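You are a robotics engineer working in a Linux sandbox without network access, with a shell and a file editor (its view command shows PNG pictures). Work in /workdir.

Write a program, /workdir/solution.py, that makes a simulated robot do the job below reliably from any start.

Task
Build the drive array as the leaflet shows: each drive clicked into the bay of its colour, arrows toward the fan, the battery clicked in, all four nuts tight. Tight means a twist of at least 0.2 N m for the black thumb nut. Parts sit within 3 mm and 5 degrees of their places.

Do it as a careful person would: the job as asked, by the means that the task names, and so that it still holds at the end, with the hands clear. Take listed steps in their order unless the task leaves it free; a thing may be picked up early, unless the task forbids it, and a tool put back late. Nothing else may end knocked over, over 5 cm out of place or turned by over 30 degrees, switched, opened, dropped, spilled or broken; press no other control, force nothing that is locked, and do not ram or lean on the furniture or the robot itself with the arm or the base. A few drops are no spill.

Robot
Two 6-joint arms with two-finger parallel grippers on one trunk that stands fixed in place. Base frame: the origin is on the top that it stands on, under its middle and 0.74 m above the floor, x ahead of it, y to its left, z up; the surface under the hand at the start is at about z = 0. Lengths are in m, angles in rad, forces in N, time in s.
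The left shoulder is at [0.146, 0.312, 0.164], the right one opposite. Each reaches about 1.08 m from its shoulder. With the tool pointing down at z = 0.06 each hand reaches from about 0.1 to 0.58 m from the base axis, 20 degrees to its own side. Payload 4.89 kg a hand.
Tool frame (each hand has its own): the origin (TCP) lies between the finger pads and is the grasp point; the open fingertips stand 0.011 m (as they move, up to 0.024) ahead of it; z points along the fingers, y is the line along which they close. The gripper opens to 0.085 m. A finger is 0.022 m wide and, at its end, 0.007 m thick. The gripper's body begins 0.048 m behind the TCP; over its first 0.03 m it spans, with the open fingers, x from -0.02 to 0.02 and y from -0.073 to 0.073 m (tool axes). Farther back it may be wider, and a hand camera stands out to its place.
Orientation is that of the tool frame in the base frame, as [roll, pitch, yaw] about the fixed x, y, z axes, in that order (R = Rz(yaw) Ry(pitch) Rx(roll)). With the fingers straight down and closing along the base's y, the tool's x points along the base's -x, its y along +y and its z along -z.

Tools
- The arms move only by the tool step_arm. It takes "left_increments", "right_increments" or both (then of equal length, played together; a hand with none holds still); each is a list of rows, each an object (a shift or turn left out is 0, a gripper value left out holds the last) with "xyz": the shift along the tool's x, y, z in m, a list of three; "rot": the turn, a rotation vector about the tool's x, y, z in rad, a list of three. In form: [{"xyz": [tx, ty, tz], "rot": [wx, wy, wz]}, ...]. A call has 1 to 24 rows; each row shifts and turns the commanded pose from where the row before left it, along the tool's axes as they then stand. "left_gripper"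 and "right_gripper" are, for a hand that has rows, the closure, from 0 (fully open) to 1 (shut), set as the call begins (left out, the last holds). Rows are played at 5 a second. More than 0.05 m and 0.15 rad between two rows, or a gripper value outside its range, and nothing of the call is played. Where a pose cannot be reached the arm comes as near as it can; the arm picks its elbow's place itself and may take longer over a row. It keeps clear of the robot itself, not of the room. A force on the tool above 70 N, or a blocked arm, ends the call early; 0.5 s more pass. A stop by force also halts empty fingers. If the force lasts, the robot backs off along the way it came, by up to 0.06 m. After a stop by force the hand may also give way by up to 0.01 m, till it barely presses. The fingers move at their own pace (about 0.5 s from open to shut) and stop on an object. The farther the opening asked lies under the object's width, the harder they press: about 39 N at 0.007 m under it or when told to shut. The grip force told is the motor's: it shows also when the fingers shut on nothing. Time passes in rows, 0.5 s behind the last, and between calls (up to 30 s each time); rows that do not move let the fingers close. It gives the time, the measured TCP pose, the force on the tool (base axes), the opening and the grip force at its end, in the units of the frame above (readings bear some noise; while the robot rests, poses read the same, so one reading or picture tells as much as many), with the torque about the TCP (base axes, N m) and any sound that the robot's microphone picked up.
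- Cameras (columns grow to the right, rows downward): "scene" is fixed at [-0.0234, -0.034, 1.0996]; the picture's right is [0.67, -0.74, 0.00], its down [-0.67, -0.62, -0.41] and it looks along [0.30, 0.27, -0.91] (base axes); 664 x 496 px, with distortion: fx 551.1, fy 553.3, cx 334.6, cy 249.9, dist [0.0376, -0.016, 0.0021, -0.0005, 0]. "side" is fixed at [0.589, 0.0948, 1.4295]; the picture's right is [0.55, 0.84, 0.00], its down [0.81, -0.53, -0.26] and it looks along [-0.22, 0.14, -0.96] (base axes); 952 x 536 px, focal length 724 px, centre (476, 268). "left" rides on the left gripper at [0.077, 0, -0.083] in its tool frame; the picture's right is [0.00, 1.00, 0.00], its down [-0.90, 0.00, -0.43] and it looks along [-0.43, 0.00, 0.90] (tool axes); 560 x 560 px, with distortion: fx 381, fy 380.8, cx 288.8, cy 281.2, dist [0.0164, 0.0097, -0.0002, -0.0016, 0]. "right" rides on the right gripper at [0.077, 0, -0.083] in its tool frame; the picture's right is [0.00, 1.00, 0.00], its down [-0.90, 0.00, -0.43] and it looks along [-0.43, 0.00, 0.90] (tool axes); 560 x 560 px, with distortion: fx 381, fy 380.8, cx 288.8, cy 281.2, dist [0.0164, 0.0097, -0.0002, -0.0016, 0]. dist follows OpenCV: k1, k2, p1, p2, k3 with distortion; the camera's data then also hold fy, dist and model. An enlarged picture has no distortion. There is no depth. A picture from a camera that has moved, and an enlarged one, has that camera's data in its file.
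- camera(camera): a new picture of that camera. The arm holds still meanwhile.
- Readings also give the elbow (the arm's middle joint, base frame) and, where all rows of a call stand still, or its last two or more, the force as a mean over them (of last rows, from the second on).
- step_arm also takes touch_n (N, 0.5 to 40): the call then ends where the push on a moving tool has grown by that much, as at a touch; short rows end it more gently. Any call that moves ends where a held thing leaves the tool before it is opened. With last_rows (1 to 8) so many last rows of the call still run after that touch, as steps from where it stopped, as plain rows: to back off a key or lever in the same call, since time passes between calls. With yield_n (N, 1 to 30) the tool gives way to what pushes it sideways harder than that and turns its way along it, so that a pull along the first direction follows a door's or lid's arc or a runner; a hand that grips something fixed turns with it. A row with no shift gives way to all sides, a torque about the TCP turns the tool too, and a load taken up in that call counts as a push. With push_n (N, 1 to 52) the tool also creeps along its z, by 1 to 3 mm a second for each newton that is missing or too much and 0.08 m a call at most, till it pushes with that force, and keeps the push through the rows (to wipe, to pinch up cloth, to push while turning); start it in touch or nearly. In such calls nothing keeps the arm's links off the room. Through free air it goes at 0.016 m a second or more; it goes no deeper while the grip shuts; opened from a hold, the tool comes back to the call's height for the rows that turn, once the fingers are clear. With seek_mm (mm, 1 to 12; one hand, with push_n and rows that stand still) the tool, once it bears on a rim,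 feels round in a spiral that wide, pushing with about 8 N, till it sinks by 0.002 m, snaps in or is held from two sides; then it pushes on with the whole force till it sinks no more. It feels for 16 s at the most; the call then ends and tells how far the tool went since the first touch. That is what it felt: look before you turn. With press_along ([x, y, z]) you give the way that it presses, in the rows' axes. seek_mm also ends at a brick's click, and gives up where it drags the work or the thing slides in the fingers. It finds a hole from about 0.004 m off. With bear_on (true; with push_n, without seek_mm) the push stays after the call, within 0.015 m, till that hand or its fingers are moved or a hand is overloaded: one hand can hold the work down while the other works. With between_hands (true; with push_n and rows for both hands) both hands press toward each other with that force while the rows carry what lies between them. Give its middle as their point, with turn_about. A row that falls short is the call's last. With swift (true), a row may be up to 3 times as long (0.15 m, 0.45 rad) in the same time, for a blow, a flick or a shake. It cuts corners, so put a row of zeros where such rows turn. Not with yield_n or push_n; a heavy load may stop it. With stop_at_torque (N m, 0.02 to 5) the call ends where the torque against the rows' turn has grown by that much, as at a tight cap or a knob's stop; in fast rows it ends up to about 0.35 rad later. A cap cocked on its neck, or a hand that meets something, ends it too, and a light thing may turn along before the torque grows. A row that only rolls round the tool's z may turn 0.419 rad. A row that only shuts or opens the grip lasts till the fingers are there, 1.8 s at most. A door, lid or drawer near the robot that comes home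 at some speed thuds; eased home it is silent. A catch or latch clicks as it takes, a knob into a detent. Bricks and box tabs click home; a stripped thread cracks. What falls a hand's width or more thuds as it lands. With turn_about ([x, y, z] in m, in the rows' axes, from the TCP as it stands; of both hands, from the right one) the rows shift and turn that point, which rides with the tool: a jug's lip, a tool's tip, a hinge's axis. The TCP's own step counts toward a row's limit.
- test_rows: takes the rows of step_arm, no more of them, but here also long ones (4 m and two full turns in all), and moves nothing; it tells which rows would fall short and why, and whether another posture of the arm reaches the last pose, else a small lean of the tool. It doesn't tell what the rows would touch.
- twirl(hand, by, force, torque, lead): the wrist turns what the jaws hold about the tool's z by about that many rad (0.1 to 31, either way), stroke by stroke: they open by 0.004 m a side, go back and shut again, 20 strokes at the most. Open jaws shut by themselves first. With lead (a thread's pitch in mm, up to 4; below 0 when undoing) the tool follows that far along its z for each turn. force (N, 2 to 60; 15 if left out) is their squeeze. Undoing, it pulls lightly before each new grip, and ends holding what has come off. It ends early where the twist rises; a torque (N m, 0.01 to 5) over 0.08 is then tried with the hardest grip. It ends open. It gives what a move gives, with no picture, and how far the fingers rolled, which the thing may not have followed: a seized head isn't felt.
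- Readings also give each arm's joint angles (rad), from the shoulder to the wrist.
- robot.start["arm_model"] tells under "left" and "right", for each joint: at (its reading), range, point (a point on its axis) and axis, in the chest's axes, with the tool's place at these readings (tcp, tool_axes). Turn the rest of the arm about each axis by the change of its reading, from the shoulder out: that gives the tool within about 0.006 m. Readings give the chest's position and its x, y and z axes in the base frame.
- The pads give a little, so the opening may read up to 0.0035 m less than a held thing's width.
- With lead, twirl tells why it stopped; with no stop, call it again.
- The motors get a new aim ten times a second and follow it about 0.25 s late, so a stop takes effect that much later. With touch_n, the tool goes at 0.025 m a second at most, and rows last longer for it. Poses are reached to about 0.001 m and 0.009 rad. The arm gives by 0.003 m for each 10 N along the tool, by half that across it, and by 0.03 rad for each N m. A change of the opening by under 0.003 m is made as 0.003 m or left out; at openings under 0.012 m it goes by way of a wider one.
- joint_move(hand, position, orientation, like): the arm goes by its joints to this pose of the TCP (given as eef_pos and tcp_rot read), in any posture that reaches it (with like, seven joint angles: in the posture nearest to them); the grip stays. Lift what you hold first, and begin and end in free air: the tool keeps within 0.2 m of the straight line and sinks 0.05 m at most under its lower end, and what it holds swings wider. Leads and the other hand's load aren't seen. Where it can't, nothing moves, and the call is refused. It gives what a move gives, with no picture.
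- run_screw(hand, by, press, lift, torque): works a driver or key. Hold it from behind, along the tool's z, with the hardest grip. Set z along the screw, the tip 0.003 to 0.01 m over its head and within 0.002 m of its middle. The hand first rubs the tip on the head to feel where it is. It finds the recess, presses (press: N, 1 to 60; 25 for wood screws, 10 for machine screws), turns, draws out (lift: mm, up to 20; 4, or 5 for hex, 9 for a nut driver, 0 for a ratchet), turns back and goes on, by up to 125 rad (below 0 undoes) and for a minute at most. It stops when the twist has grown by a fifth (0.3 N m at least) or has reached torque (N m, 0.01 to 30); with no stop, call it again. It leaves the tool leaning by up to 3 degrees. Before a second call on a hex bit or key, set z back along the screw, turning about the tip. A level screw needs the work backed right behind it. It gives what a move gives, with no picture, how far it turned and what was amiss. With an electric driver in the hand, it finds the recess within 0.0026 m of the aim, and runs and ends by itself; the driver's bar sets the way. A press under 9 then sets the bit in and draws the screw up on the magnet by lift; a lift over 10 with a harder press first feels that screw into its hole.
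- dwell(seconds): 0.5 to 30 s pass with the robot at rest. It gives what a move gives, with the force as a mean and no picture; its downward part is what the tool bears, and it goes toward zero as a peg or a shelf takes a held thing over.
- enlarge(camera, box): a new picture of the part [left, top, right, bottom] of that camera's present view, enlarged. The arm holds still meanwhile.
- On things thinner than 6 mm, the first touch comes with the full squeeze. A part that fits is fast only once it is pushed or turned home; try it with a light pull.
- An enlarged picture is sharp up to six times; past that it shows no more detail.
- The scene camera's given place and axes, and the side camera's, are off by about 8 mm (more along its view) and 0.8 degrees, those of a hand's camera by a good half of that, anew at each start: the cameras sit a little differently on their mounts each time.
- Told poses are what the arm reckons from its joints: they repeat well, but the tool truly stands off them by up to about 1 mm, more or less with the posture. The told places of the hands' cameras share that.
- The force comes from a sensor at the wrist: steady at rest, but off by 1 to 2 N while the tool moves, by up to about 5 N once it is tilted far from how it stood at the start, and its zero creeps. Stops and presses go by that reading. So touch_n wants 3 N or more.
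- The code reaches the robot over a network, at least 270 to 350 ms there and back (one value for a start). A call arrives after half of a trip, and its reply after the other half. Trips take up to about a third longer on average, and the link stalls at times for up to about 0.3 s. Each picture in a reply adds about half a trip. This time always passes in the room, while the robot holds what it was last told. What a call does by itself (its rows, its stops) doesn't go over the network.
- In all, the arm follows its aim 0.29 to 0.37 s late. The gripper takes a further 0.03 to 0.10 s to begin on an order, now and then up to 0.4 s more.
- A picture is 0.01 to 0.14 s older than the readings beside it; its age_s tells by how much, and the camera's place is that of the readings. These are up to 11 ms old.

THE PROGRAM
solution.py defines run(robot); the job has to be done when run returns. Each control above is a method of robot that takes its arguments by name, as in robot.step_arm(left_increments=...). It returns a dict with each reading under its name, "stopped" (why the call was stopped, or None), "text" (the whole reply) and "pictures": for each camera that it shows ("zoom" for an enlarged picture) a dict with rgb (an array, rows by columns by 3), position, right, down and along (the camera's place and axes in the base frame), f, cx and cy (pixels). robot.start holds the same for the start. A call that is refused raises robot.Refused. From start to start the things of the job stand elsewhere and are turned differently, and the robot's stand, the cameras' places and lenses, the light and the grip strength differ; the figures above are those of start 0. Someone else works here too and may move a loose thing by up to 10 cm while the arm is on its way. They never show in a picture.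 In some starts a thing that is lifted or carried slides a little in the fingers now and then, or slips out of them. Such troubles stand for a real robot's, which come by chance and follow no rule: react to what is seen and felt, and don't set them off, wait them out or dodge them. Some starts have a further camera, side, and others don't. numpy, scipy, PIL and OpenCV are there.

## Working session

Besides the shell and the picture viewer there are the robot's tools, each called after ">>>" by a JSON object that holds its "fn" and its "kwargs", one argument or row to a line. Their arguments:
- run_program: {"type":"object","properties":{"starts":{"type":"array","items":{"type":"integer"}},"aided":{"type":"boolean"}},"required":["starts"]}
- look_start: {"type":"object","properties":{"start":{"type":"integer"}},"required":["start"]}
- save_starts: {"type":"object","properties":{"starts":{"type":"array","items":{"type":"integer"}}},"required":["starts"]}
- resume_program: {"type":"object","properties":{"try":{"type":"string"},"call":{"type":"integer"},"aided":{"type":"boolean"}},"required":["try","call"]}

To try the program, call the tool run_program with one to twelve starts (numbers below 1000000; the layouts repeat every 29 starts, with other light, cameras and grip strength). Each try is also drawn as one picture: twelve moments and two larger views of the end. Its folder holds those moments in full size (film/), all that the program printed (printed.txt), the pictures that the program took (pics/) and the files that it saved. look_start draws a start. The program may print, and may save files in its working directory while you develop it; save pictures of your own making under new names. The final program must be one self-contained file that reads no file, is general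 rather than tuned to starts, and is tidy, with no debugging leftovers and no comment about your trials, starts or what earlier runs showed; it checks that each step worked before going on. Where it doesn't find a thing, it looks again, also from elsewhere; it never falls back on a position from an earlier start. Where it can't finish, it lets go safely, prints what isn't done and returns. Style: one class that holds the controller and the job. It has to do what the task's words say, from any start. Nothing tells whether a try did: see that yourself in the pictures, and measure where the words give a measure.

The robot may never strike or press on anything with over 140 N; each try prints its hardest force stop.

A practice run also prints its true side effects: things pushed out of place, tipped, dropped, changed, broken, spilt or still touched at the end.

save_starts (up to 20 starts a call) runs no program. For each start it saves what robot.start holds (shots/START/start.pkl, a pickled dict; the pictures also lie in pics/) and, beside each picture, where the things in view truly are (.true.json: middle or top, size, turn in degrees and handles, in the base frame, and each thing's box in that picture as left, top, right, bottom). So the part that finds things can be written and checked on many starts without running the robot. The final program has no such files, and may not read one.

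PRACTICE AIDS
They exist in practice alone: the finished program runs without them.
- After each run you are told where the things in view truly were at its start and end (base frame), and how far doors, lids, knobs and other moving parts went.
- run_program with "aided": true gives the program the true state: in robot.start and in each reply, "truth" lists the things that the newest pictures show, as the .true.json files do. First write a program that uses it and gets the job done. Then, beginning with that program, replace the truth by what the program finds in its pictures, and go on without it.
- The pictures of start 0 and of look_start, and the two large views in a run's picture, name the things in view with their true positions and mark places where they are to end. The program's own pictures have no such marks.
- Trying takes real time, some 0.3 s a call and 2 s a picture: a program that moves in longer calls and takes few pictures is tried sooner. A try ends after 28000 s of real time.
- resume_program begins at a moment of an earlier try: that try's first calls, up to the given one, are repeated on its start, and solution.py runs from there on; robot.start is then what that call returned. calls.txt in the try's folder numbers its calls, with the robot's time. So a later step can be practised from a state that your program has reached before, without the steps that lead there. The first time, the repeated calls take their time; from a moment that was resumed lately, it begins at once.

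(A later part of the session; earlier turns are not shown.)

>>> {"fn": "run_program", "kwargs": {
  "starts": [177,178,179,180,182,192,193,194,199,202,212,226]
}}

```text
start 177: the program ran to its end; ended at 1613 s after 523 calls; force stops 0; side effects: none; picture: runs/026_start177/film.png
truly, at the start (base frame, m): black fan cassette middle [0.425, -0.105, 0.058], turned -90.0 degrees; white dust filter middle [0.425, -0.165, 0.062], turned -90.0 degrees; silver top plate middle [0.427, 0.073, 0.029], turned 91.0 degrees; silver sleeve middle [0.245, -0.1, 0.052], turned -90.0 degrees; silver sleeve middle [0.245, -0.155, 0.052], turned -90.0 degrees; silver sleeve middle [0.31, -0.1, 0.052], turned -90.0 degrees; silver sleeve middle [0.31, -0.155, 0.052], turned -90.0 degrees; red drive middle [0.29, 0.35, 0.061], turned -90.0 degrees; yellow drive middle [0.29, 0.27, 0.061], turned -90.0 degrees; green drive middle [0.29, 0.39, 0.061], turned -90.0 degrees; blue drive middle [0.29, 0.31, 0.061], turned -90.0 degrees; orange battery middle [0.407, 0.378, 0.045], turned 80.0 degrees; black thumb nut middle [0.38, -0.201, 0.017], turned -92.0 degrees; black thumb nut middle [0.317, -0.259, 0.01], turned 26.0 degrees; black thumb nut middle [0.149, -0.26, 0.008], turned 0.0 degrees; black thumb nut middle [0.16, -0.064, 0.008], turned 140.0 degrees
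truly, at the end (base frame, m): black fan cassette middle [0.277, 0.027, 0.068], turned -90.0 degrees; white dust filter middle [0.276, -0.008, 0.072], turned -90.0 degrees; silver top plate middle [0.276, 0.09, 0.151], turned 90.0 degrees; silver sleeve middle [0.226, -0.032, 0.088], turned -110.0 degrees; silver sleeve middle [0.327, 0.212, 0.088], turned -43.0 degrees; silver sleeve middle [0.327, -0.031, 0.088], turned -83.0 degrees; silver sleeve middle [0.226, 0.212, 0.088], turned -51.0 degrees; red drive middle [0.277, 0.165, 0.071], turned -90.0 degrees; yellow drive middle [0.277, 0.132, 0.071], turned -90.0 degrees; green drive middle [0.277, 0.099, 0.071], turned -90.0 degrees; blue drive middle [0.277, 0.066, 0.071], turned -90.0 degrees; orange battery middle [0.277, 0.201, 0.055], turned 90.0 degrees; black thumb nut middle [0.227, -0.031, 0.143], turned -104.0 degrees; black thumb nut middle [0.327, -0.031, 0.143], turned 37.0 degrees; black thumb nut middle [0.327, 0.213, 0.143], turned 36.0 degrees; black thumb nut middle [0.227, 0.213, 0.143], turned 133.0 degrees
The drive array is built.

start 178: the program ran to its end; ended at 1891 s after 642 calls; force stops 0; side effects: none; picture: runs/026_start178/film.png
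truly, at the start (base frame, m): black fan cassette middle [0.392, -0.304, 0.031], turned 163.0 degrees; white dust filter middle [0.375, -0.165, 0.062], turned -90.0 degrees; silver top plate middle [0.378, 0.09, 0.029], turned -90.0 degrees; silver sleeve middle [0.195, -0.1, 0.052], turned -90.0 degrees; silver sleeve middle [0.195, -0.155, 0.052], turned -90.0 degrees; silver sleeve middle [0.26, -0.1, 0.052], turned -90.0 degrees; silver sleeve middle [0.26, -0.155, 0.052], turned -90.0 degrees; red drive middle [0.24, 0.35, 0.061], turned -90.0 degrees; yellow drive middle [0.24, 0.27, 0.061], turned -90.0 degrees; green drive middle [0.24, 0.39, 0.061], turned -90.0 degrees; blue drive middle [0.24, 0.31, 0.061], turned -90.0 degrees; orange battery middle [0.334, 0.269, 0.045], turned -39.0 degrees; black thumb nut middle [0.019, -0.165, 0.008], turned 151.0 degrees; black thumb nut middle [0.296, -0.206, 0.017], turned -80.0 degrees; black thumb nut middle [0.107, -0.166, 0.008], turned -79.0 degrees; black thumb nut middle [0.113, -0.04, 0.008], turned 57.0 degrees
truly, at the end (base frame, m): black fan cassette middle [0.227, 0.027, 0.068], turned 90.0 degrees; white dust filter middle [0.227, -0.009, 0.072], turned -90.0 degrees; silver top plate middle [0.226, 0.09, 0.151], turned -90.0 degrees; silver sleeve middle [0.277, 0.212, 0.088], turned -67.0 degrees; silver sleeve middle [0.177, 0.213, 0.088], turned -45.0 degrees; silver sleeve middle [0.277, -0.031, 0.088], turned -69.0 degrees; silver sleeve middle [0.177, -0.032, 0.088], turned -68.0 degrees; red drive middle [0.227, 0.165, 0.071], turned -90.0 degrees; yellow drive middle [0.227, 0.132, 0.071], turned -90.0 degrees; green drive middle [0.227, 0.099, 0.071], turned -90.0 degrees; blue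 drive middle [0.227, 0.066, 0.071], turned -90.0 degrees; orange battery middle [0.227, 0.201, 0.055], turned -90.0 degrees; black thumb nut middle [0.277, 0.213, 0.143], turned -165.0 degrees; black thumb nut middle [0.177, 0.213, 0.143], turned 138.0 degrees; black thumb nut middle [0.277, -0.031, 0.143], turned -91.0 degrees; black thumb nut middle [0.177, -0.031, 0.143], turned 57.0 degrees
green: it slipped out of the fingers
fan: it slipped out of the fingers
The drive array is built.

start 179: the program ran to its end; ended at 1650 s after 535 calls; force stops 0; side effects: none; picture: runs/026_start179/film.png
truly, at the start (base frame, m): black fan cassette middle [0.425, 0.045, 0.058], turned -90.0 degrees; white dust filter middle [0.425, -0.015, 0.062], turned -90.0 degrees; silver top plate middle [0.428, 0.24, 0.029], turned -90.0 degrees; silver sleeve middle [0.245, 0.05, 0.052], turned -90.0 degrees; silver sleeve middle [0.245, -0.005, 0.052], turned -90.0 degrees; silver sleeve middle [0.31, 0.05, 0.052], turned -90.0 degrees; silver sleeve middle [0.31, -0.005, 0.052], turned -90.0 degrees; red drive middle [0.29, 0.5, 0.061], turned -90.0 degrees; yellow drive middle [0.29, 0.42, 0.061], turned -90.0 degrees; green drive middle [0.29, 0.54, 0.061], turned -90.0 degrees; blue drive middle [0.29, 0.46, 0.061], turned -90.0 degrees; orange battery middle [0.462, 0.539, 0.045], turned 45.0 degrees; black thumb nut middle [0.119, 0.105, 0.008], turned 45.0 degrees; black thumb nut middle [0.252, -0.091, 0.017], turned 138.0 degrees; black thumb nut middle [0.337, -0.117, 0.01], turned -94.0 degrees; black thumb nut middle [0.15, -0.097, 0.008], turned -120.0 degrees
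truly, at the end (base frame, m): black fan cassette middle [0.277, 0.176, 0.068], turned -90.0 degrees; white dust filter middle [0.278, 0.141, 0.072], turned -90.0 degrees; silver top plate middle [0.277, 0.24, 0.151], turned -90.0 degrees; silver sleeve middle [0.327, 0.117, 0.088], turned -69.0 degrees; silver sleeve middle [0.326, 0.362, 0.088], turned -21.0 degrees; silver sleeve middle [0.227, 0.362, 0.088], turned -66.0 degrees; silver sleeve middle [0.227, 0.118, 0.088], turned -93.0 degrees; red drive middle [0.277, 0.314, 0.071], turned -90.0 degrees; yellow drive middle [0.277, 0.281, 0.071], turned -90.0 degrees; green drive middle [0.277, 0.248, 0.071], turned -90.0 degrees; blue drive middle [0.277, 0.215, 0.071], turned -90.0 degrees; orange battery middle [0.277, 0.35, 0.055], turned 90.0 degrees; black thumb nut middle [0.327, 0.118, 0.143], turned -10.0 degrees; black thumb nut middle [0.327, 0.362, 0.143], turned 120.0 degrees; black thumb nut middle [0.227, 0.362, 0.143], turned -117.0 degrees; black thumb nut middle [0.227, 0.118, 0.143], turned -143.0 degrees
The drive array is built.

start 180: the program ran to its end; ended at 1645 s after 532 calls; force stops 0; side effects: none; picture: runs/026_start180/film.png
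truly, at the start (base frame, m): black fan cassette middle [0.252, -0.219, 0.058], turned -6.0 degrees; white dust filter middle [0.375, -0.165, 0.062], turned -90.0 degrees; silver top plate middle [0.378, 0.09, 0.029], turned -90.0 degrees; silver sleeve middle [0.195, -0.1, 0.052], turned -90.0 degrees; silver sleeve middle [0.195, -0.155, 0.052], turned -90.0 degrees; silver sleeve middle [0.26, -0.1, 0.052], turned -90.0 degrees; silver sleeve middle [0.26, -0.155, 0.052], turned -90.0 degrees; red drive middle [0.24, 0.35, 0.061], turned -90.0 degrees; yellow drive middle [0.24, 0.27, 0.061], turned -90.0 degrees; green drive middle [0.24, 0.39, 0.061], turned -90.0 degrees; blue drive middle [0.24, 0.31, 0.061], turned -90.0 degrees; orange battery middle [0.386, 0.358, 0.045], turned -2.0 degrees; black thumb nut middle [0.147, -0.13, 0.012], turned 57.0 degrees; black thumb nut middle [0.087, -0.16, 0.008], turned -18.0 degrees; black thumb nut middle [0.069, -0.109, 0.008], turned -101.0 degrees; black thumb nut middle [0.397, -0.235, 0.017], turned -95.0 degrees
truly, at the end (base frame, m): black fan cassette middle [0.228, 0.026, 0.068], turned 90.0 degrees; white dust filter middle [0.227, -0.009, 0.072], turned -90.0 degrees; silver top plate middle [0.228, 0.09, 0.151], turned -90.0 degrees; silver sleeve middle [0.178, 0.213, 0.088], turned -67.0 degrees; silver sleeve middle [0.278, 0.212, 0.088], turned -68.0 degrees; silver sleeve middle [0.278, -0.032, 0.088], turned -84.0 degrees; silver sleeve middle [0.178, -0.031, 0.088], turned -69.0 degrees; red drive middle [0.228, 0.164, 0.071], turned -90.0 degrees; yellow drive middle [0.228, 0.131, 0.071], turned -90.0 degrees; green drive middle [0.228, 0.098, 0.071], turned -90.0 degrees; blue drive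 middle [0.228, 0.065, 0.071], turned -90.0 degrees; orange battery middle [0.228, 0.2, 0.055], turned -90.0 degrees; black thumb nut middle [0.178, 0.212, 0.143], turned 14.0 degrees; black thumb nut middle [0.177, -0.032, 0.143], turned -57.0 degrees; black thumb nut middle [0.278, 0.212, 0.143], turned -150.0 degrees; black thumb nut middle [0.277, -0.032, 0.143], turned -95.0 degrees
plate: the fingers met something on their way down
The drive array is built.

start 182: the program ran to its end; ended at 1764 s after 553 calls; force stops 0; side effects: none; picture: runs/026_start182/film.png
truly, at the start (base frame, m): black fan cassette middle [0.375, -0.105, 0.058], turned -90.0 degrees; white dust filter middle [0.375, -0.165, 0.062], turned -90.0 degrees; silver top plate middle [0.378, 0.09, 0.029], turned -90.0 degrees; silver sleeve middle [0.195, -0.1, 0.052], turned -90.0 degrees; silver sleeve middle [0.195, -0.155, 0.052], turned -90.0 degrees; silver sleeve middle [0.26, -0.1, 0.052], turned -90.0 degrees; silver sleeve middle [0.26, -0.155, 0.052], turned -90.0 degrees; red drive middle [0.24, 0.35, 0.061], turned -90.0 degrees; yellow drive middle [0.24, 0.27, 0.061], turned -90.0 degrees; green drive middle [0.24, 0.39, 0.061], turned -90.0 degrees; blue drive middle [0.24, 0.31, 0.061], turned -90.0 degrees; orange battery middle [0.349, 0.355, 0.045], turned 47.0 degrees; black thumb nut middle [0.118, -0.068, 0.008], turned 6.0 degrees; black thumb nut middle [0.28, -0.264, 0.008], turned -140.0 degrees; black thumb nut middle [0.049, -0.196, 0.008], turned -47.0 degrees; black thumb nut middle [0.36, -0.232, 0.017], turned -49.0 degrees
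truly, at the end (base frame, m): black fan cassette middle [0.227, 0.026, 0.068], turned -90.0 degrees; white dust filter middle [0.227, -0.009, 0.072], turned -90.0 degrees; silver top plate middle [0.226, 0.089, 0.151], turned -90.0 degrees; silver sleeve middle [0.276, -0.033, 0.088], turned -95.0 degrees; silver sleeve middle [0.177, 0.212, 0.088], turned -41.0 degrees; silver sleeve middle [0.277, 0.211, 0.088], turned -68.0 degrees; silver sleeve middle [0.176, -0.033, 0.088], turned -69.0 degrees; red drive middle [0.227, 0.164, 0.071], turned -90.0 degrees; yellow drive middle [0.227, 0.131, 0.071], turned -90.0 degrees; green drive middle [0.227, 0.098, 0.071], turned -90.0 degrees; blue drive middle [0.227, 0.065, 0.071], turned -90.0 degrees; orange battery middle [0.227, 0.2, 0.055], turned 90.0 degrees; black thumb nut middle [0.177, 0.212, 0.143], turned -21.0 degrees; black thumb nut middle [0.277, -0.032, 0.143], turned 175.0 degrees; black thumb nut middle [0.177, -0.032, 0.143], turned -60.0 degrees; black thumb nut middle [0.277, 0.212, 0.143], turned -33.0 degrees
The drive array is built.

start 192: the program ran to its end; ended at 1705 s after 584 calls; force stops 0; side effects: none; picture: runs/026_start192/film.png
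truly, at the start (base frame, m): black fan cassette middle [0.425, -0.005, 0.058], turned -90.0 degrees; white dust filter middle [0.425, -0.065, 0.062], turned -90.0 degrees; silver top plate middle [0.428, 0.19, 0.029], turned -90.0 degrees; silver sleeve middle [0.245, 0.0, 0.052], turned -90.0 degrees; silver sleeve middle [0.245, -0.055, 0.052], turned -90.0 degrees; silver sleeve middle [0.31, 0.0, 0.052], turned -90.0 degrees; silver sleeve middle [0.31, -0.055, 0.052], turned -90.0 degrees; red drive middle [0.29, 0.45, 0.061], turned -90.0 degrees; yellow drive middle [0.29, 0.37, 0.061], turned -90.0 degrees; green drive middle [0.29, 0.49, 0.061], turned -90.0 degrees; blue drive middle [0.29, 0.41, 0.061], turned -90.0 degrees; orange battery middle [0.489, 0.391, 0.045], turned 24.0 degrees; black thumb nut middle [0.37, -0.17, 0.01], turned -103.0 degrees; black thumb nut middle [0.138, 0.043, 0.008], turned -134.0 degrees; black thumb nut middle [0.312, -0.167, 0.01], turned -119.0 degrees; black thumb nut middle [0.253, -0.124, 0.017], turned -115.0 degrees
truly, at the end (base frame, m): black fan cassette middle [0.276, 0.127, 0.068], turned -90.0 degrees; white dust filter middle [0.276, 0.092, 0.072], turned -90.0 degrees; silver top plate middle [0.277, 0.19, 0.151], turned -90.0 degrees; silver sleeve middle [0.327, 0.312, 0.088], turned -40.0 degrees; silver sleeve middle [0.326, 0.068, 0.088], turned -70.0 degrees; silver sleeve middle [0.228, 0.313, 0.088], turned -67.0 degrees; silver sleeve middle [0.226, 0.069, 0.088], turned -87.0 degrees; red drive middle [0.277, 0.264, 0.071], turned -90.0 degrees; yellow drive middle [0.277, 0.231, 0.071], turned -90.0 degrees; green drive middle [0.277, 0.198, 0.071], turned -90.0 degrees; blue drive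 middle [0.276, 0.165, 0.071], turned -90.0 degrees; orange battery middle [0.277, 0.3, 0.055], turned 90.0 degrees; black thumb nut middle [0.227, 0.313, 0.143], turned 19.0 degrees; black thumb nut middle [0.226, 0.069, 0.143], turned -149.0 degrees; black thumb nut middle [0.327, 0.312, 0.143], turned -95.0 degrees; black thumb nut middle [0.326, 0.068, 0.143], turned -116.0 degrees
plate: it slipped out of the fingers
nut: it sits askew in the fingers
The drive array is built.

start 193: the program ran to its end; ended at 1741 s after 547 calls; force stops 0; side effects: none; picture: runs/026_start193/film.png
truly, at the start (base frame, m): black fan cassette middle [0.375, -0.105, 0.058], turned -90.0 degrees; white dust filter middle [0.375, -0.165, 0.062], turned -90.0 degrees; silver top plate middle [0.378, 0.09, 0.029], turned -90.0 degrees; silver sleeve middle [0.195, -0.1, 0.052], turned -90.0 degrees; silver sleeve middle [0.195, -0.155, 0.052], turned -90.0 degrees; silver sleeve middle [0.26, -0.1, 0.052], turned -90.0 degrees; silver sleeve middle [0.26, -0.155, 0.052], turned -90.0 degrees; red drive middle [0.24, 0.35, 0.061], turned -90.0 degrees; yellow drive middle [0.24, 0.27, 0.061], turned -90.0 degrees; green drive middle [0.24, 0.39, 0.061], turned -90.0 degrees; blue drive middle [0.24, 0.31, 0.061], turned -90.0 degrees; orange battery middle [0.36, 0.383, 0.045], turned -13.0 degrees; black thumb nut middle [0.341, -0.234, 0.017], turned 28.0 degrees; black thumb nut middle [0.286, -0.271, 0.01], turned -33.0 degrees; black thumb nut middle [0.072, -0.116, 0.008], turned 144.0 degrees; black thumb nut middle [0.053, -0.235, 0.008], turned -35.0 degrees
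truly, at the end (base frame, m): black fan cassette middle [0.223, 0.019, 0.068], turned -88.0 degrees; white dust filter middle [0.224, -0.016, 0.072], turned -88.0 degrees; silver top plate middle [0.221, 0.083, 0.151], turned -88.0 degrees; silver sleeve middle [0.175, -0.041, 0.088], turned -82.0 degrees; silver sleeve middle [0.275, -0.037, 0.088], turned -66.0 degrees; silver sleeve middle [0.266, 0.207, 0.088], turned -65.0 degrees; red drive middle [0.217, 0.157, 0.071], turned -88.0 degrees; yellow drive middle [0.219, 0.124, 0.071], turned -88.0 degrees; green drive middle [0.22, 0.091, 0.071], turned -88.0 degrees; blue drive middle [0.221, 0.058, 0.071], turned -88.0 degrees; orange battery middle [0.216, 0.193, 0.055], turned -88.0 degrees; black thumb nut middle [0.175, -0.041, 0.143], turned 37.0 degrees; black thumb nut middle [0.166, 0.203, 0.143], turned -18.0 degrees; black thumb nut middle [0.275, -0.037, 0.143], turned 90.0 degrees; black thumb nut middle [0.266, 0.207, 0.143], turned -77.0 degrees; drive chassis middle [0.22, 0.083, 0.078], turned -88.0 degrees
The drive array is built.

start 194: the program ran to its end; ended at 1778 s after 584 calls; force stops 0; side effects: none; picture: runs/026_start194/film.png
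truly, at the start (base frame, m): black fan cassette middle [0.425, 0.045, 0.058], turned -90.0 degrees; white dust filter middle [0.425, -0.015, 0.062], turned -90.0 degrees; silver top plate middle [0.428, 0.24, 0.029], turned -90.0 degrees; silver sleeve middle [0.245, 0.05, 0.052], turned -90.0 degrees; silver sleeve middle [0.245, -0.005, 0.052], turned -90.0 degrees; silver sleeve middle [0.31, 0.05, 0.052], turned -90.0 degrees; silver sleeve middle [0.31, -0.005, 0.052], turned -90.0 degrees; red drive middle [0.29, 0.5, 0.061], turned -90.0 degrees; yellow drive middle [0.29, 0.42, 0.061], turned -90.0 degrees; green drive middle [0.29, 0.54, 0.061], turned -90.0 degrees; blue drive middle [0.29, 0.46, 0.061], turned -90.0 degrees; orange battery middle [0.377, 0.496, 0.045], turned -159.0 degrees; black thumb nut middle [0.04, 0.088, 0.008], turned -125.0 degrees; black thumb nut middle [0.224, -0.068, 0.017], turned 38.0 degrees; black thumb nut middle [0.311, -0.118, 0.008], turned -109.0 degrees; black thumb nut middle [0.234, -0.152, 0.012], turned 83.0 degrees
truly, at the end (base frame, m): black fan cassette middle [0.277, 0.176, 0.068], turned -90.0 degrees; white dust filter middle [0.277, 0.141, 0.072], turned -90.0 degrees; silver top plate middle [0.277, 0.24, 0.151], turned -91.0 degrees; silver sleeve middle [0.327, 0.117, 0.088], turned -89.0 degrees; silver sleeve middle [0.328, 0.361, 0.088], turned -38.0 degrees; silver sleeve middle [0.228, 0.362, 0.088], turned -70.0 degrees; silver sleeve middle [0.226, 0.118, 0.088], turned -89.0 degrees; red drive middle [0.278, 0.314, 0.071], turned -90.0 degrees; yellow drive middle [0.277, 0.281, 0.071], turned -90.0 degrees; green drive middle [0.277, 0.248, 0.071], turned -90.0 degrees; blue drive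 middle [0.277, 0.215, 0.071], turned -91.0 degrees; orange battery middle [0.278, 0.35, 0.055], turned -90.0 degrees; black thumb nut middle [0.328, 0.361, 0.143], turned -167.0 degrees; black thumb nut middle [0.327, 0.117, 0.143], turned 0.0 degrees; black thumb nut middle [0.228, 0.362, 0.143], turned -100.0 degrees; black thumb nut middle [0.227, 0.118, 0.143], turned 56.0 degrees
The drive array is built.

start 199: the program ran to its end; ended at 1734 s after 581 calls; force stops 0; side effects: none; picture: runs/026_start199/film.png
truly, at the start (base frame, m): black fan cassette middle [0.425, -0.105, 0.058], turned -90.0 degrees; white dust filter middle [0.425, -0.165, 0.062], turned -90.0 degrees; silver top plate middle [0.428, 0.09, 0.029], turned -90.0 degrees; silver sleeve middle [0.245, -0.1, 0.052], turned -90.0 degrees; silver sleeve middle [0.245, -0.155, 0.052], turned -90.0 degrees; silver sleeve middle [0.31, -0.1, 0.052], turned -90.0 degrees; silver sleeve middle [0.31, -0.155, 0.052], turned -90.0 degrees; red drive middle [0.29, 0.35, 0.061], turned -90.0 degrees; yellow drive middle [0.29, 0.27, 0.061], turned -90.0 degrees; green drive middle [0.29, 0.39, 0.061], turned -90.0 degrees; blue drive middle [0.29, 0.31, 0.061], turned -90.0 degrees; orange battery middle [0.462, 0.321, 0.045], turned 136.0 degrees; black thumb nut middle [0.314, -0.228, 0.017], turned -159.0 degrees; black thumb nut middle [0.124, -0.194, 0.008], turned 91.0 degrees; black thumb nut middle [0.375, -0.236, 0.017], turned 25.0 degrees; black thumb nut middle [0.353, -0.115, 0.017], turned -36.0 degrees
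truly, at the end (base frame, m): black fan cassette middle [0.273, 0.028, 0.068], turned -91.0 degrees; white dust filter middle [0.274, -0.007, 0.072], turned -91.0 degrees; silver top plate middle [0.274, 0.092, 0.151], turned -91.0 degrees; silver sleeve middle [0.222, -0.03, 0.088], turned -101.0 degrees; silver sleeve middle [0.326, 0.213, 0.088], turned -46.0 degrees; silver sleeve middle [0.322, -0.031, 0.088], turned -94.0 degrees; silver sleeve middle [0.226, 0.214, 0.088], turned -64.0 degrees; red drive middle [0.276, 0.166, 0.071], turned -91.0 degrees; yellow drive middle [0.275, 0.133, 0.071], turned -91.0 degrees; green drive middle [0.275, 0.1, 0.071], turned -91.0 degrees; blue drive middle [0.274, 0.067, 0.071], turned -91.0 degrees; orange battery middle [0.276, 0.202, 0.055], turned 89.0 degrees; black thumb nut middle [0.323, -0.031, 0.143], turned 178.0 degrees; black thumb nut middle [0.326, 0.213, 0.143], turned 126.0 degrees; black thumb nut middle [0.223, -0.029, 0.143], turned -9.0 degrees; black thumb nut middle [0.226, 0.215, 0.143], turned -57.0 degrees
red: it slipped out of the fingers
red: it slipped out of the fingers
nut: it does not get tight
The drive array is built.

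start 202: the program ran to its end; ended at 1721 s after 537 calls; force stops 0; side effects: none; picture: runs/026_start202/film.png
truly, at the start (base frame, m): black fan cassette middle [0.375, -0.105, 0.058], turned -90.0 degrees; white dust filter middle [0.375, -0.165, 0.062], turned -90.0 degrees; silver top plate middle [0.378, 0.09, 0.029], turned -90.0 degrees; silver sleeve middle [0.195, -0.1, 0.052], turned -90.0 degrees; silver sleeve middle [0.195, -0.155, 0.052], turned -90.0 degrees; silver sleeve middle [0.26, -0.1, 0.052], turned -90.0 degrees; silver sleeve middle [0.26, -0.155, 0.052], turned -90.0 degrees; red drive middle [0.24, 0.35, 0.061], turned -90.0 degrees; yellow drive middle [0.24, 0.27, 0.061], turned -90.0 degrees; green drive middle [0.24, 0.39, 0.061], turned -90.0 degrees; blue drive middle [0.24, 0.31, 0.061], turned -90.0 degrees; orange battery middle [0.368, 0.388, 0.045], turned -99.0 degrees; black thumb nut middle [0.212, -0.26, 0.01], turned -78.0 degrees; black thumb nut middle [0.116, -0.143, 0.008], turned 26.0 degrees; black thumb nut middle [0.274, -0.235, 0.017], turned 59.0 degrees; black thumb nut middle [0.375, -0.215, 0.017], turned -90.0 degrees
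truly, at the end (base frame, m): black fan cassette middle [0.227, 0.027, 0.068], turned -90.0 degrees; white dust filter middle [0.228, -0.007, 0.072], turned -90.0 degrees; silver top plate middle [0.227, 0.091, 0.151], turned -90.0 degrees; silver sleeve middle [0.276, 0.213, 0.088], turned -66.0 degrees; silver sleeve middle [0.176, 0.213, 0.088], turned -42.0 degrees; silver sleeve middle [0.277, -0.031, 0.088], turned -70.0 degrees; silver sleeve middle [0.177, -0.032, 0.088], turned -66.0 degrees; red drive middle [0.227, 0.165, 0.071], turned -90.0 degrees; yellow drive middle [0.227, 0.132, 0.071], turned -90.0 degrees; green drive middle [0.227, 0.099, 0.071], turned -90.0 degrees; blue drive middle [0.227, 0.066, 0.071], turned -90.0 degrees; orange battery middle [0.227, 0.201, 0.055], turned -90.0 degrees; black thumb nut middle [0.177, 0.213, 0.143], turned -65.0 degrees; black thumb nut middle [0.177, -0.031, 0.143], turned -2.0 degrees; black thumb nut middle [0.277, -0.031, 0.143], turned 61.0 degrees; black thumb nut middle [0.277, 0.213, 0.143], turned 115.0 degrees
plate: the fingers met something on their way down
The drive array is built.

start 212: the program ran to its end; ended at 1744 s after 580 calls; force stops 0; side effects: none; picture: runs/026_start212/film.png
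truly, at the start (base frame, m): black fan cassette middle [0.303, -0.1, 0.058], turned -7.0 degrees; white dust filter middle [0.375, -0.165, 0.062], turned -90.0 degrees; silver top plate middle [0.378, 0.09, 0.029], turned -90.0 degrees; silver sleeve middle [0.195, -0.1, 0.052], turned -90.0 degrees; silver sleeve middle [0.195, -0.155, 0.052], turned -90.0 degrees; silver sleeve middle [0.26, -0.1, 0.052], turned -90.0 degrees; silver sleeve middle [0.26, -0.155, 0.052], turned -90.0 degrees; red drive middle [0.24, 0.35, 0.061], turned -90.0 degrees; yellow drive middle [0.24, 0.27, 0.061], turned -90.0 degrees; green drive middle [0.24, 0.39, 0.061], turned -90.0 degrees; blue drive middle [0.24, 0.31, 0.061], turned -90.0 degrees; orange battery middle [0.396, 0.29, 0.045], turned 161.0 degrees; black thumb nut middle [0.098, -0.223, 0.008], turned -139.0 degrees; black thumb nut middle [0.274, -0.235, 0.017], turned 148.0 degrees; black thumb nut middle [0.374, -0.265, 0.013], turned -177.0 degrees; black thumb nut middle [0.197, -0.242, 0.017], turned 10.0 degrees
truly, at the end (base frame, m): black fan cassette middle [0.227, 0.026, 0.068], turned -90.0 degrees; white dust filter middle [0.227, -0.008, 0.072], turned -90.0 degrees; silver top plate middle [0.228, 0.091, 0.151], turned -90.0 degrees; silver sleeve middle [0.277, 0.212, 0.088], turned -67.0 degrees; silver sleeve middle [0.177, 0.213, 0.088], turned -42.0 degrees; silver sleeve middle [0.277, -0.032, 0.088], turned -68.0 degrees; silver sleeve middle [0.178, -0.031, 0.088], turned -66.0 degrees; red drive middle [0.227, 0.164, 0.071], turned -90.0 degrees; yellow drive middle [0.227, 0.131, 0.071], turned -90.0 degrees; green drive middle [0.227, 0.098, 0.071], turned -90.0 degrees; blue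 drive middle [0.227, 0.065, 0.071], turned -90.0 degrees; orange battery middle [0.227, 0.2, 0.055], turned 90.0 degrees; black thumb nut middle [0.277, 0.212, 0.143], turned -103.0 degrees; black thumb nut middle [0.277, -0.032, 0.143], turned 150.0 degrees; black thumb nut middle [0.177, 0.212, 0.143], turned -92.0 degrees; black thumb nut middle [0.177, -0.032, 0.143], turned -12.0 degrees
The drive array is built.

start 226: the program ran to its end; ended at 1938 s after 616 calls; force stops 0; side effects: none; picture: runs/026_start226/film.png
truly, at the start (base frame, m): black fan cassette middle [0.375, -0.105, 0.058], turned -90.0 degrees; white dust filter middle [0.375, -0.165, 0.062], turned -90.0 degrees; silver top plate middle [0.378, 0.09, 0.029], turned -90.0 degrees; silver sleeve middle [0.195, -0.1, 0.052], turned -90.0 degrees; silver sleeve middle [0.195, -0.155, 0.052], turned -90.0 degrees; silver sleeve middle [0.26, -0.1, 0.052], turned -90.0 degrees; silver sleeve middle [0.26, -0.155, 0.052], turned -90.0 degrees; red drive middle [0.24, 0.35, 0.061], turned -90.0 degrees; yellow drive middle [0.24, 0.27, 0.061], turned -90.0 degrees; green drive middle [0.24, 0.39, 0.061], turned -90.0 degrees; blue drive middle [0.24, 0.31, 0.061], turned -90.0 degrees; orange battery middle [0.418, 0.28, 0.045], turned 91.0 degrees; black thumb nut middle [0.121, -0.159, 0.008], turned 71.0 degrees; black thumb nut middle [0.124, -0.053, 0.008], turned -77.0 degrees; black thumb nut middle [0.278, -0.263, 0.008], turned 156.0 degrees; orange crew t-shirt middle [0.577, -0.435, 0.041], its own corners (two of the hem, then the upper outer ends) [[0.533, -0.571, 0.002], [0.559, -0.435, 0.001], [0.654, -0.521, 0.003], [0.498, -0.505, 0.001]],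 the middle of its top edge [0.586, -0.295, 0.009], 13% lying open
truly, at the end (base frame, m): black fan cassette middle [0.227, 0.026, 0.068], turned -91.0 degrees; white dust filter middle [0.227, -0.009, 0.072], turned -91.0 degrees; silver top plate middle [0.227, 0.09, 0.151], turned -91.0 degrees; silver sleeve middle [0.279, 0.212, 0.088], turned -66.0 degrees; silver sleeve middle [0.179, 0.213, 0.088], turned -45.0 degrees; silver sleeve middle [0.276, -0.032, 0.088], turned -69.0 degrees; silver sleeve middle [0.176, -0.031, 0.088], turned -70.0 degrees; red drive middle [0.228, 0.164, 0.071], turned -90.0 degrees; yellow drive middle [0.227, 0.131, 0.071], turned -90.0 degrees; green drive middle [0.227, 0.098, 0.071], turned -91.0 degrees; blue drive middle [0.227, 0.065, 0.071], turned -90.0 degrees; orange battery middle [0.228, 0.2, 0.055], turned 90.0 degrees; black thumb nut middle [0.176, -0.031, 0.143], turned -53.0 degrees; black thumb nut middle [0.276, -0.032, 0.143], turned 33.0 degrees; black thumb nut middle [0.178, 0.213, 0.143], turned -115.0 degrees; black thumb nut middle [0.278, 0.212, 0.143], turned -175.0 degrees
nut: it is not where it was
nut: no grip on it is in reach
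The drive array is built.
```

```bash
cd /workdir; ls; wc -l src/*.py solution.py
```

```text
__pycache__
ba.npy
ba.py
ba2.py
build.sh
cam0.py
ds.py
dv.py
e1.py
e2.py
e3.py
e4.py
e5.py
e6.py
e7.py
e8.py
e9.py
ed.py
fake.py
fk.sh
lg.sh
lib0.py
m1.py
mkres.py
ms.py
pics
ps.py
runs
sh2.py
sheet.py
shots
show_truth.py
solution.py
src
st.py
start0
t1.py
t10.py
t11.py
t12.py
t13.py
t14.py
t15.py
t16.py
t17.py
t18.py
t19.py
t2.py
t20.py
t21.py
t22.py
t23.py
t24.py
t25.py
t26.py
t27.py
t28.py
t29.py
t3.py
t30.py
t31.py
t32.py
t33.py
t34.py
t35.py
t36.py
t37.py
t38.py
t39.py
t4.py
t40.py
t41.py
t42.py
t43.py
t44.py
t45.py
t46.py
t47.py
t48.py
t49.py
t5.py
t6.py
t7.py
t8.py
t9.py
tmp
tr.py
v
   360 src/a_head.py
   170 src/b2_shapes.py
   262 src/b3_search.py
   107 src/b_vision.py
   290 src/c_motion.py
   204 src/d_look.py
    95 src/dev_aided.py
    35 src/dev_drop.py
     1 src/dev_dropA.py
     1 src/dev_dropB.py
    81 src/dev_log.py
    12 src/dev_resume.py
   319 src/e_job.py
     4 src/f_run.py
  1795 solution.py
  3736 total
```

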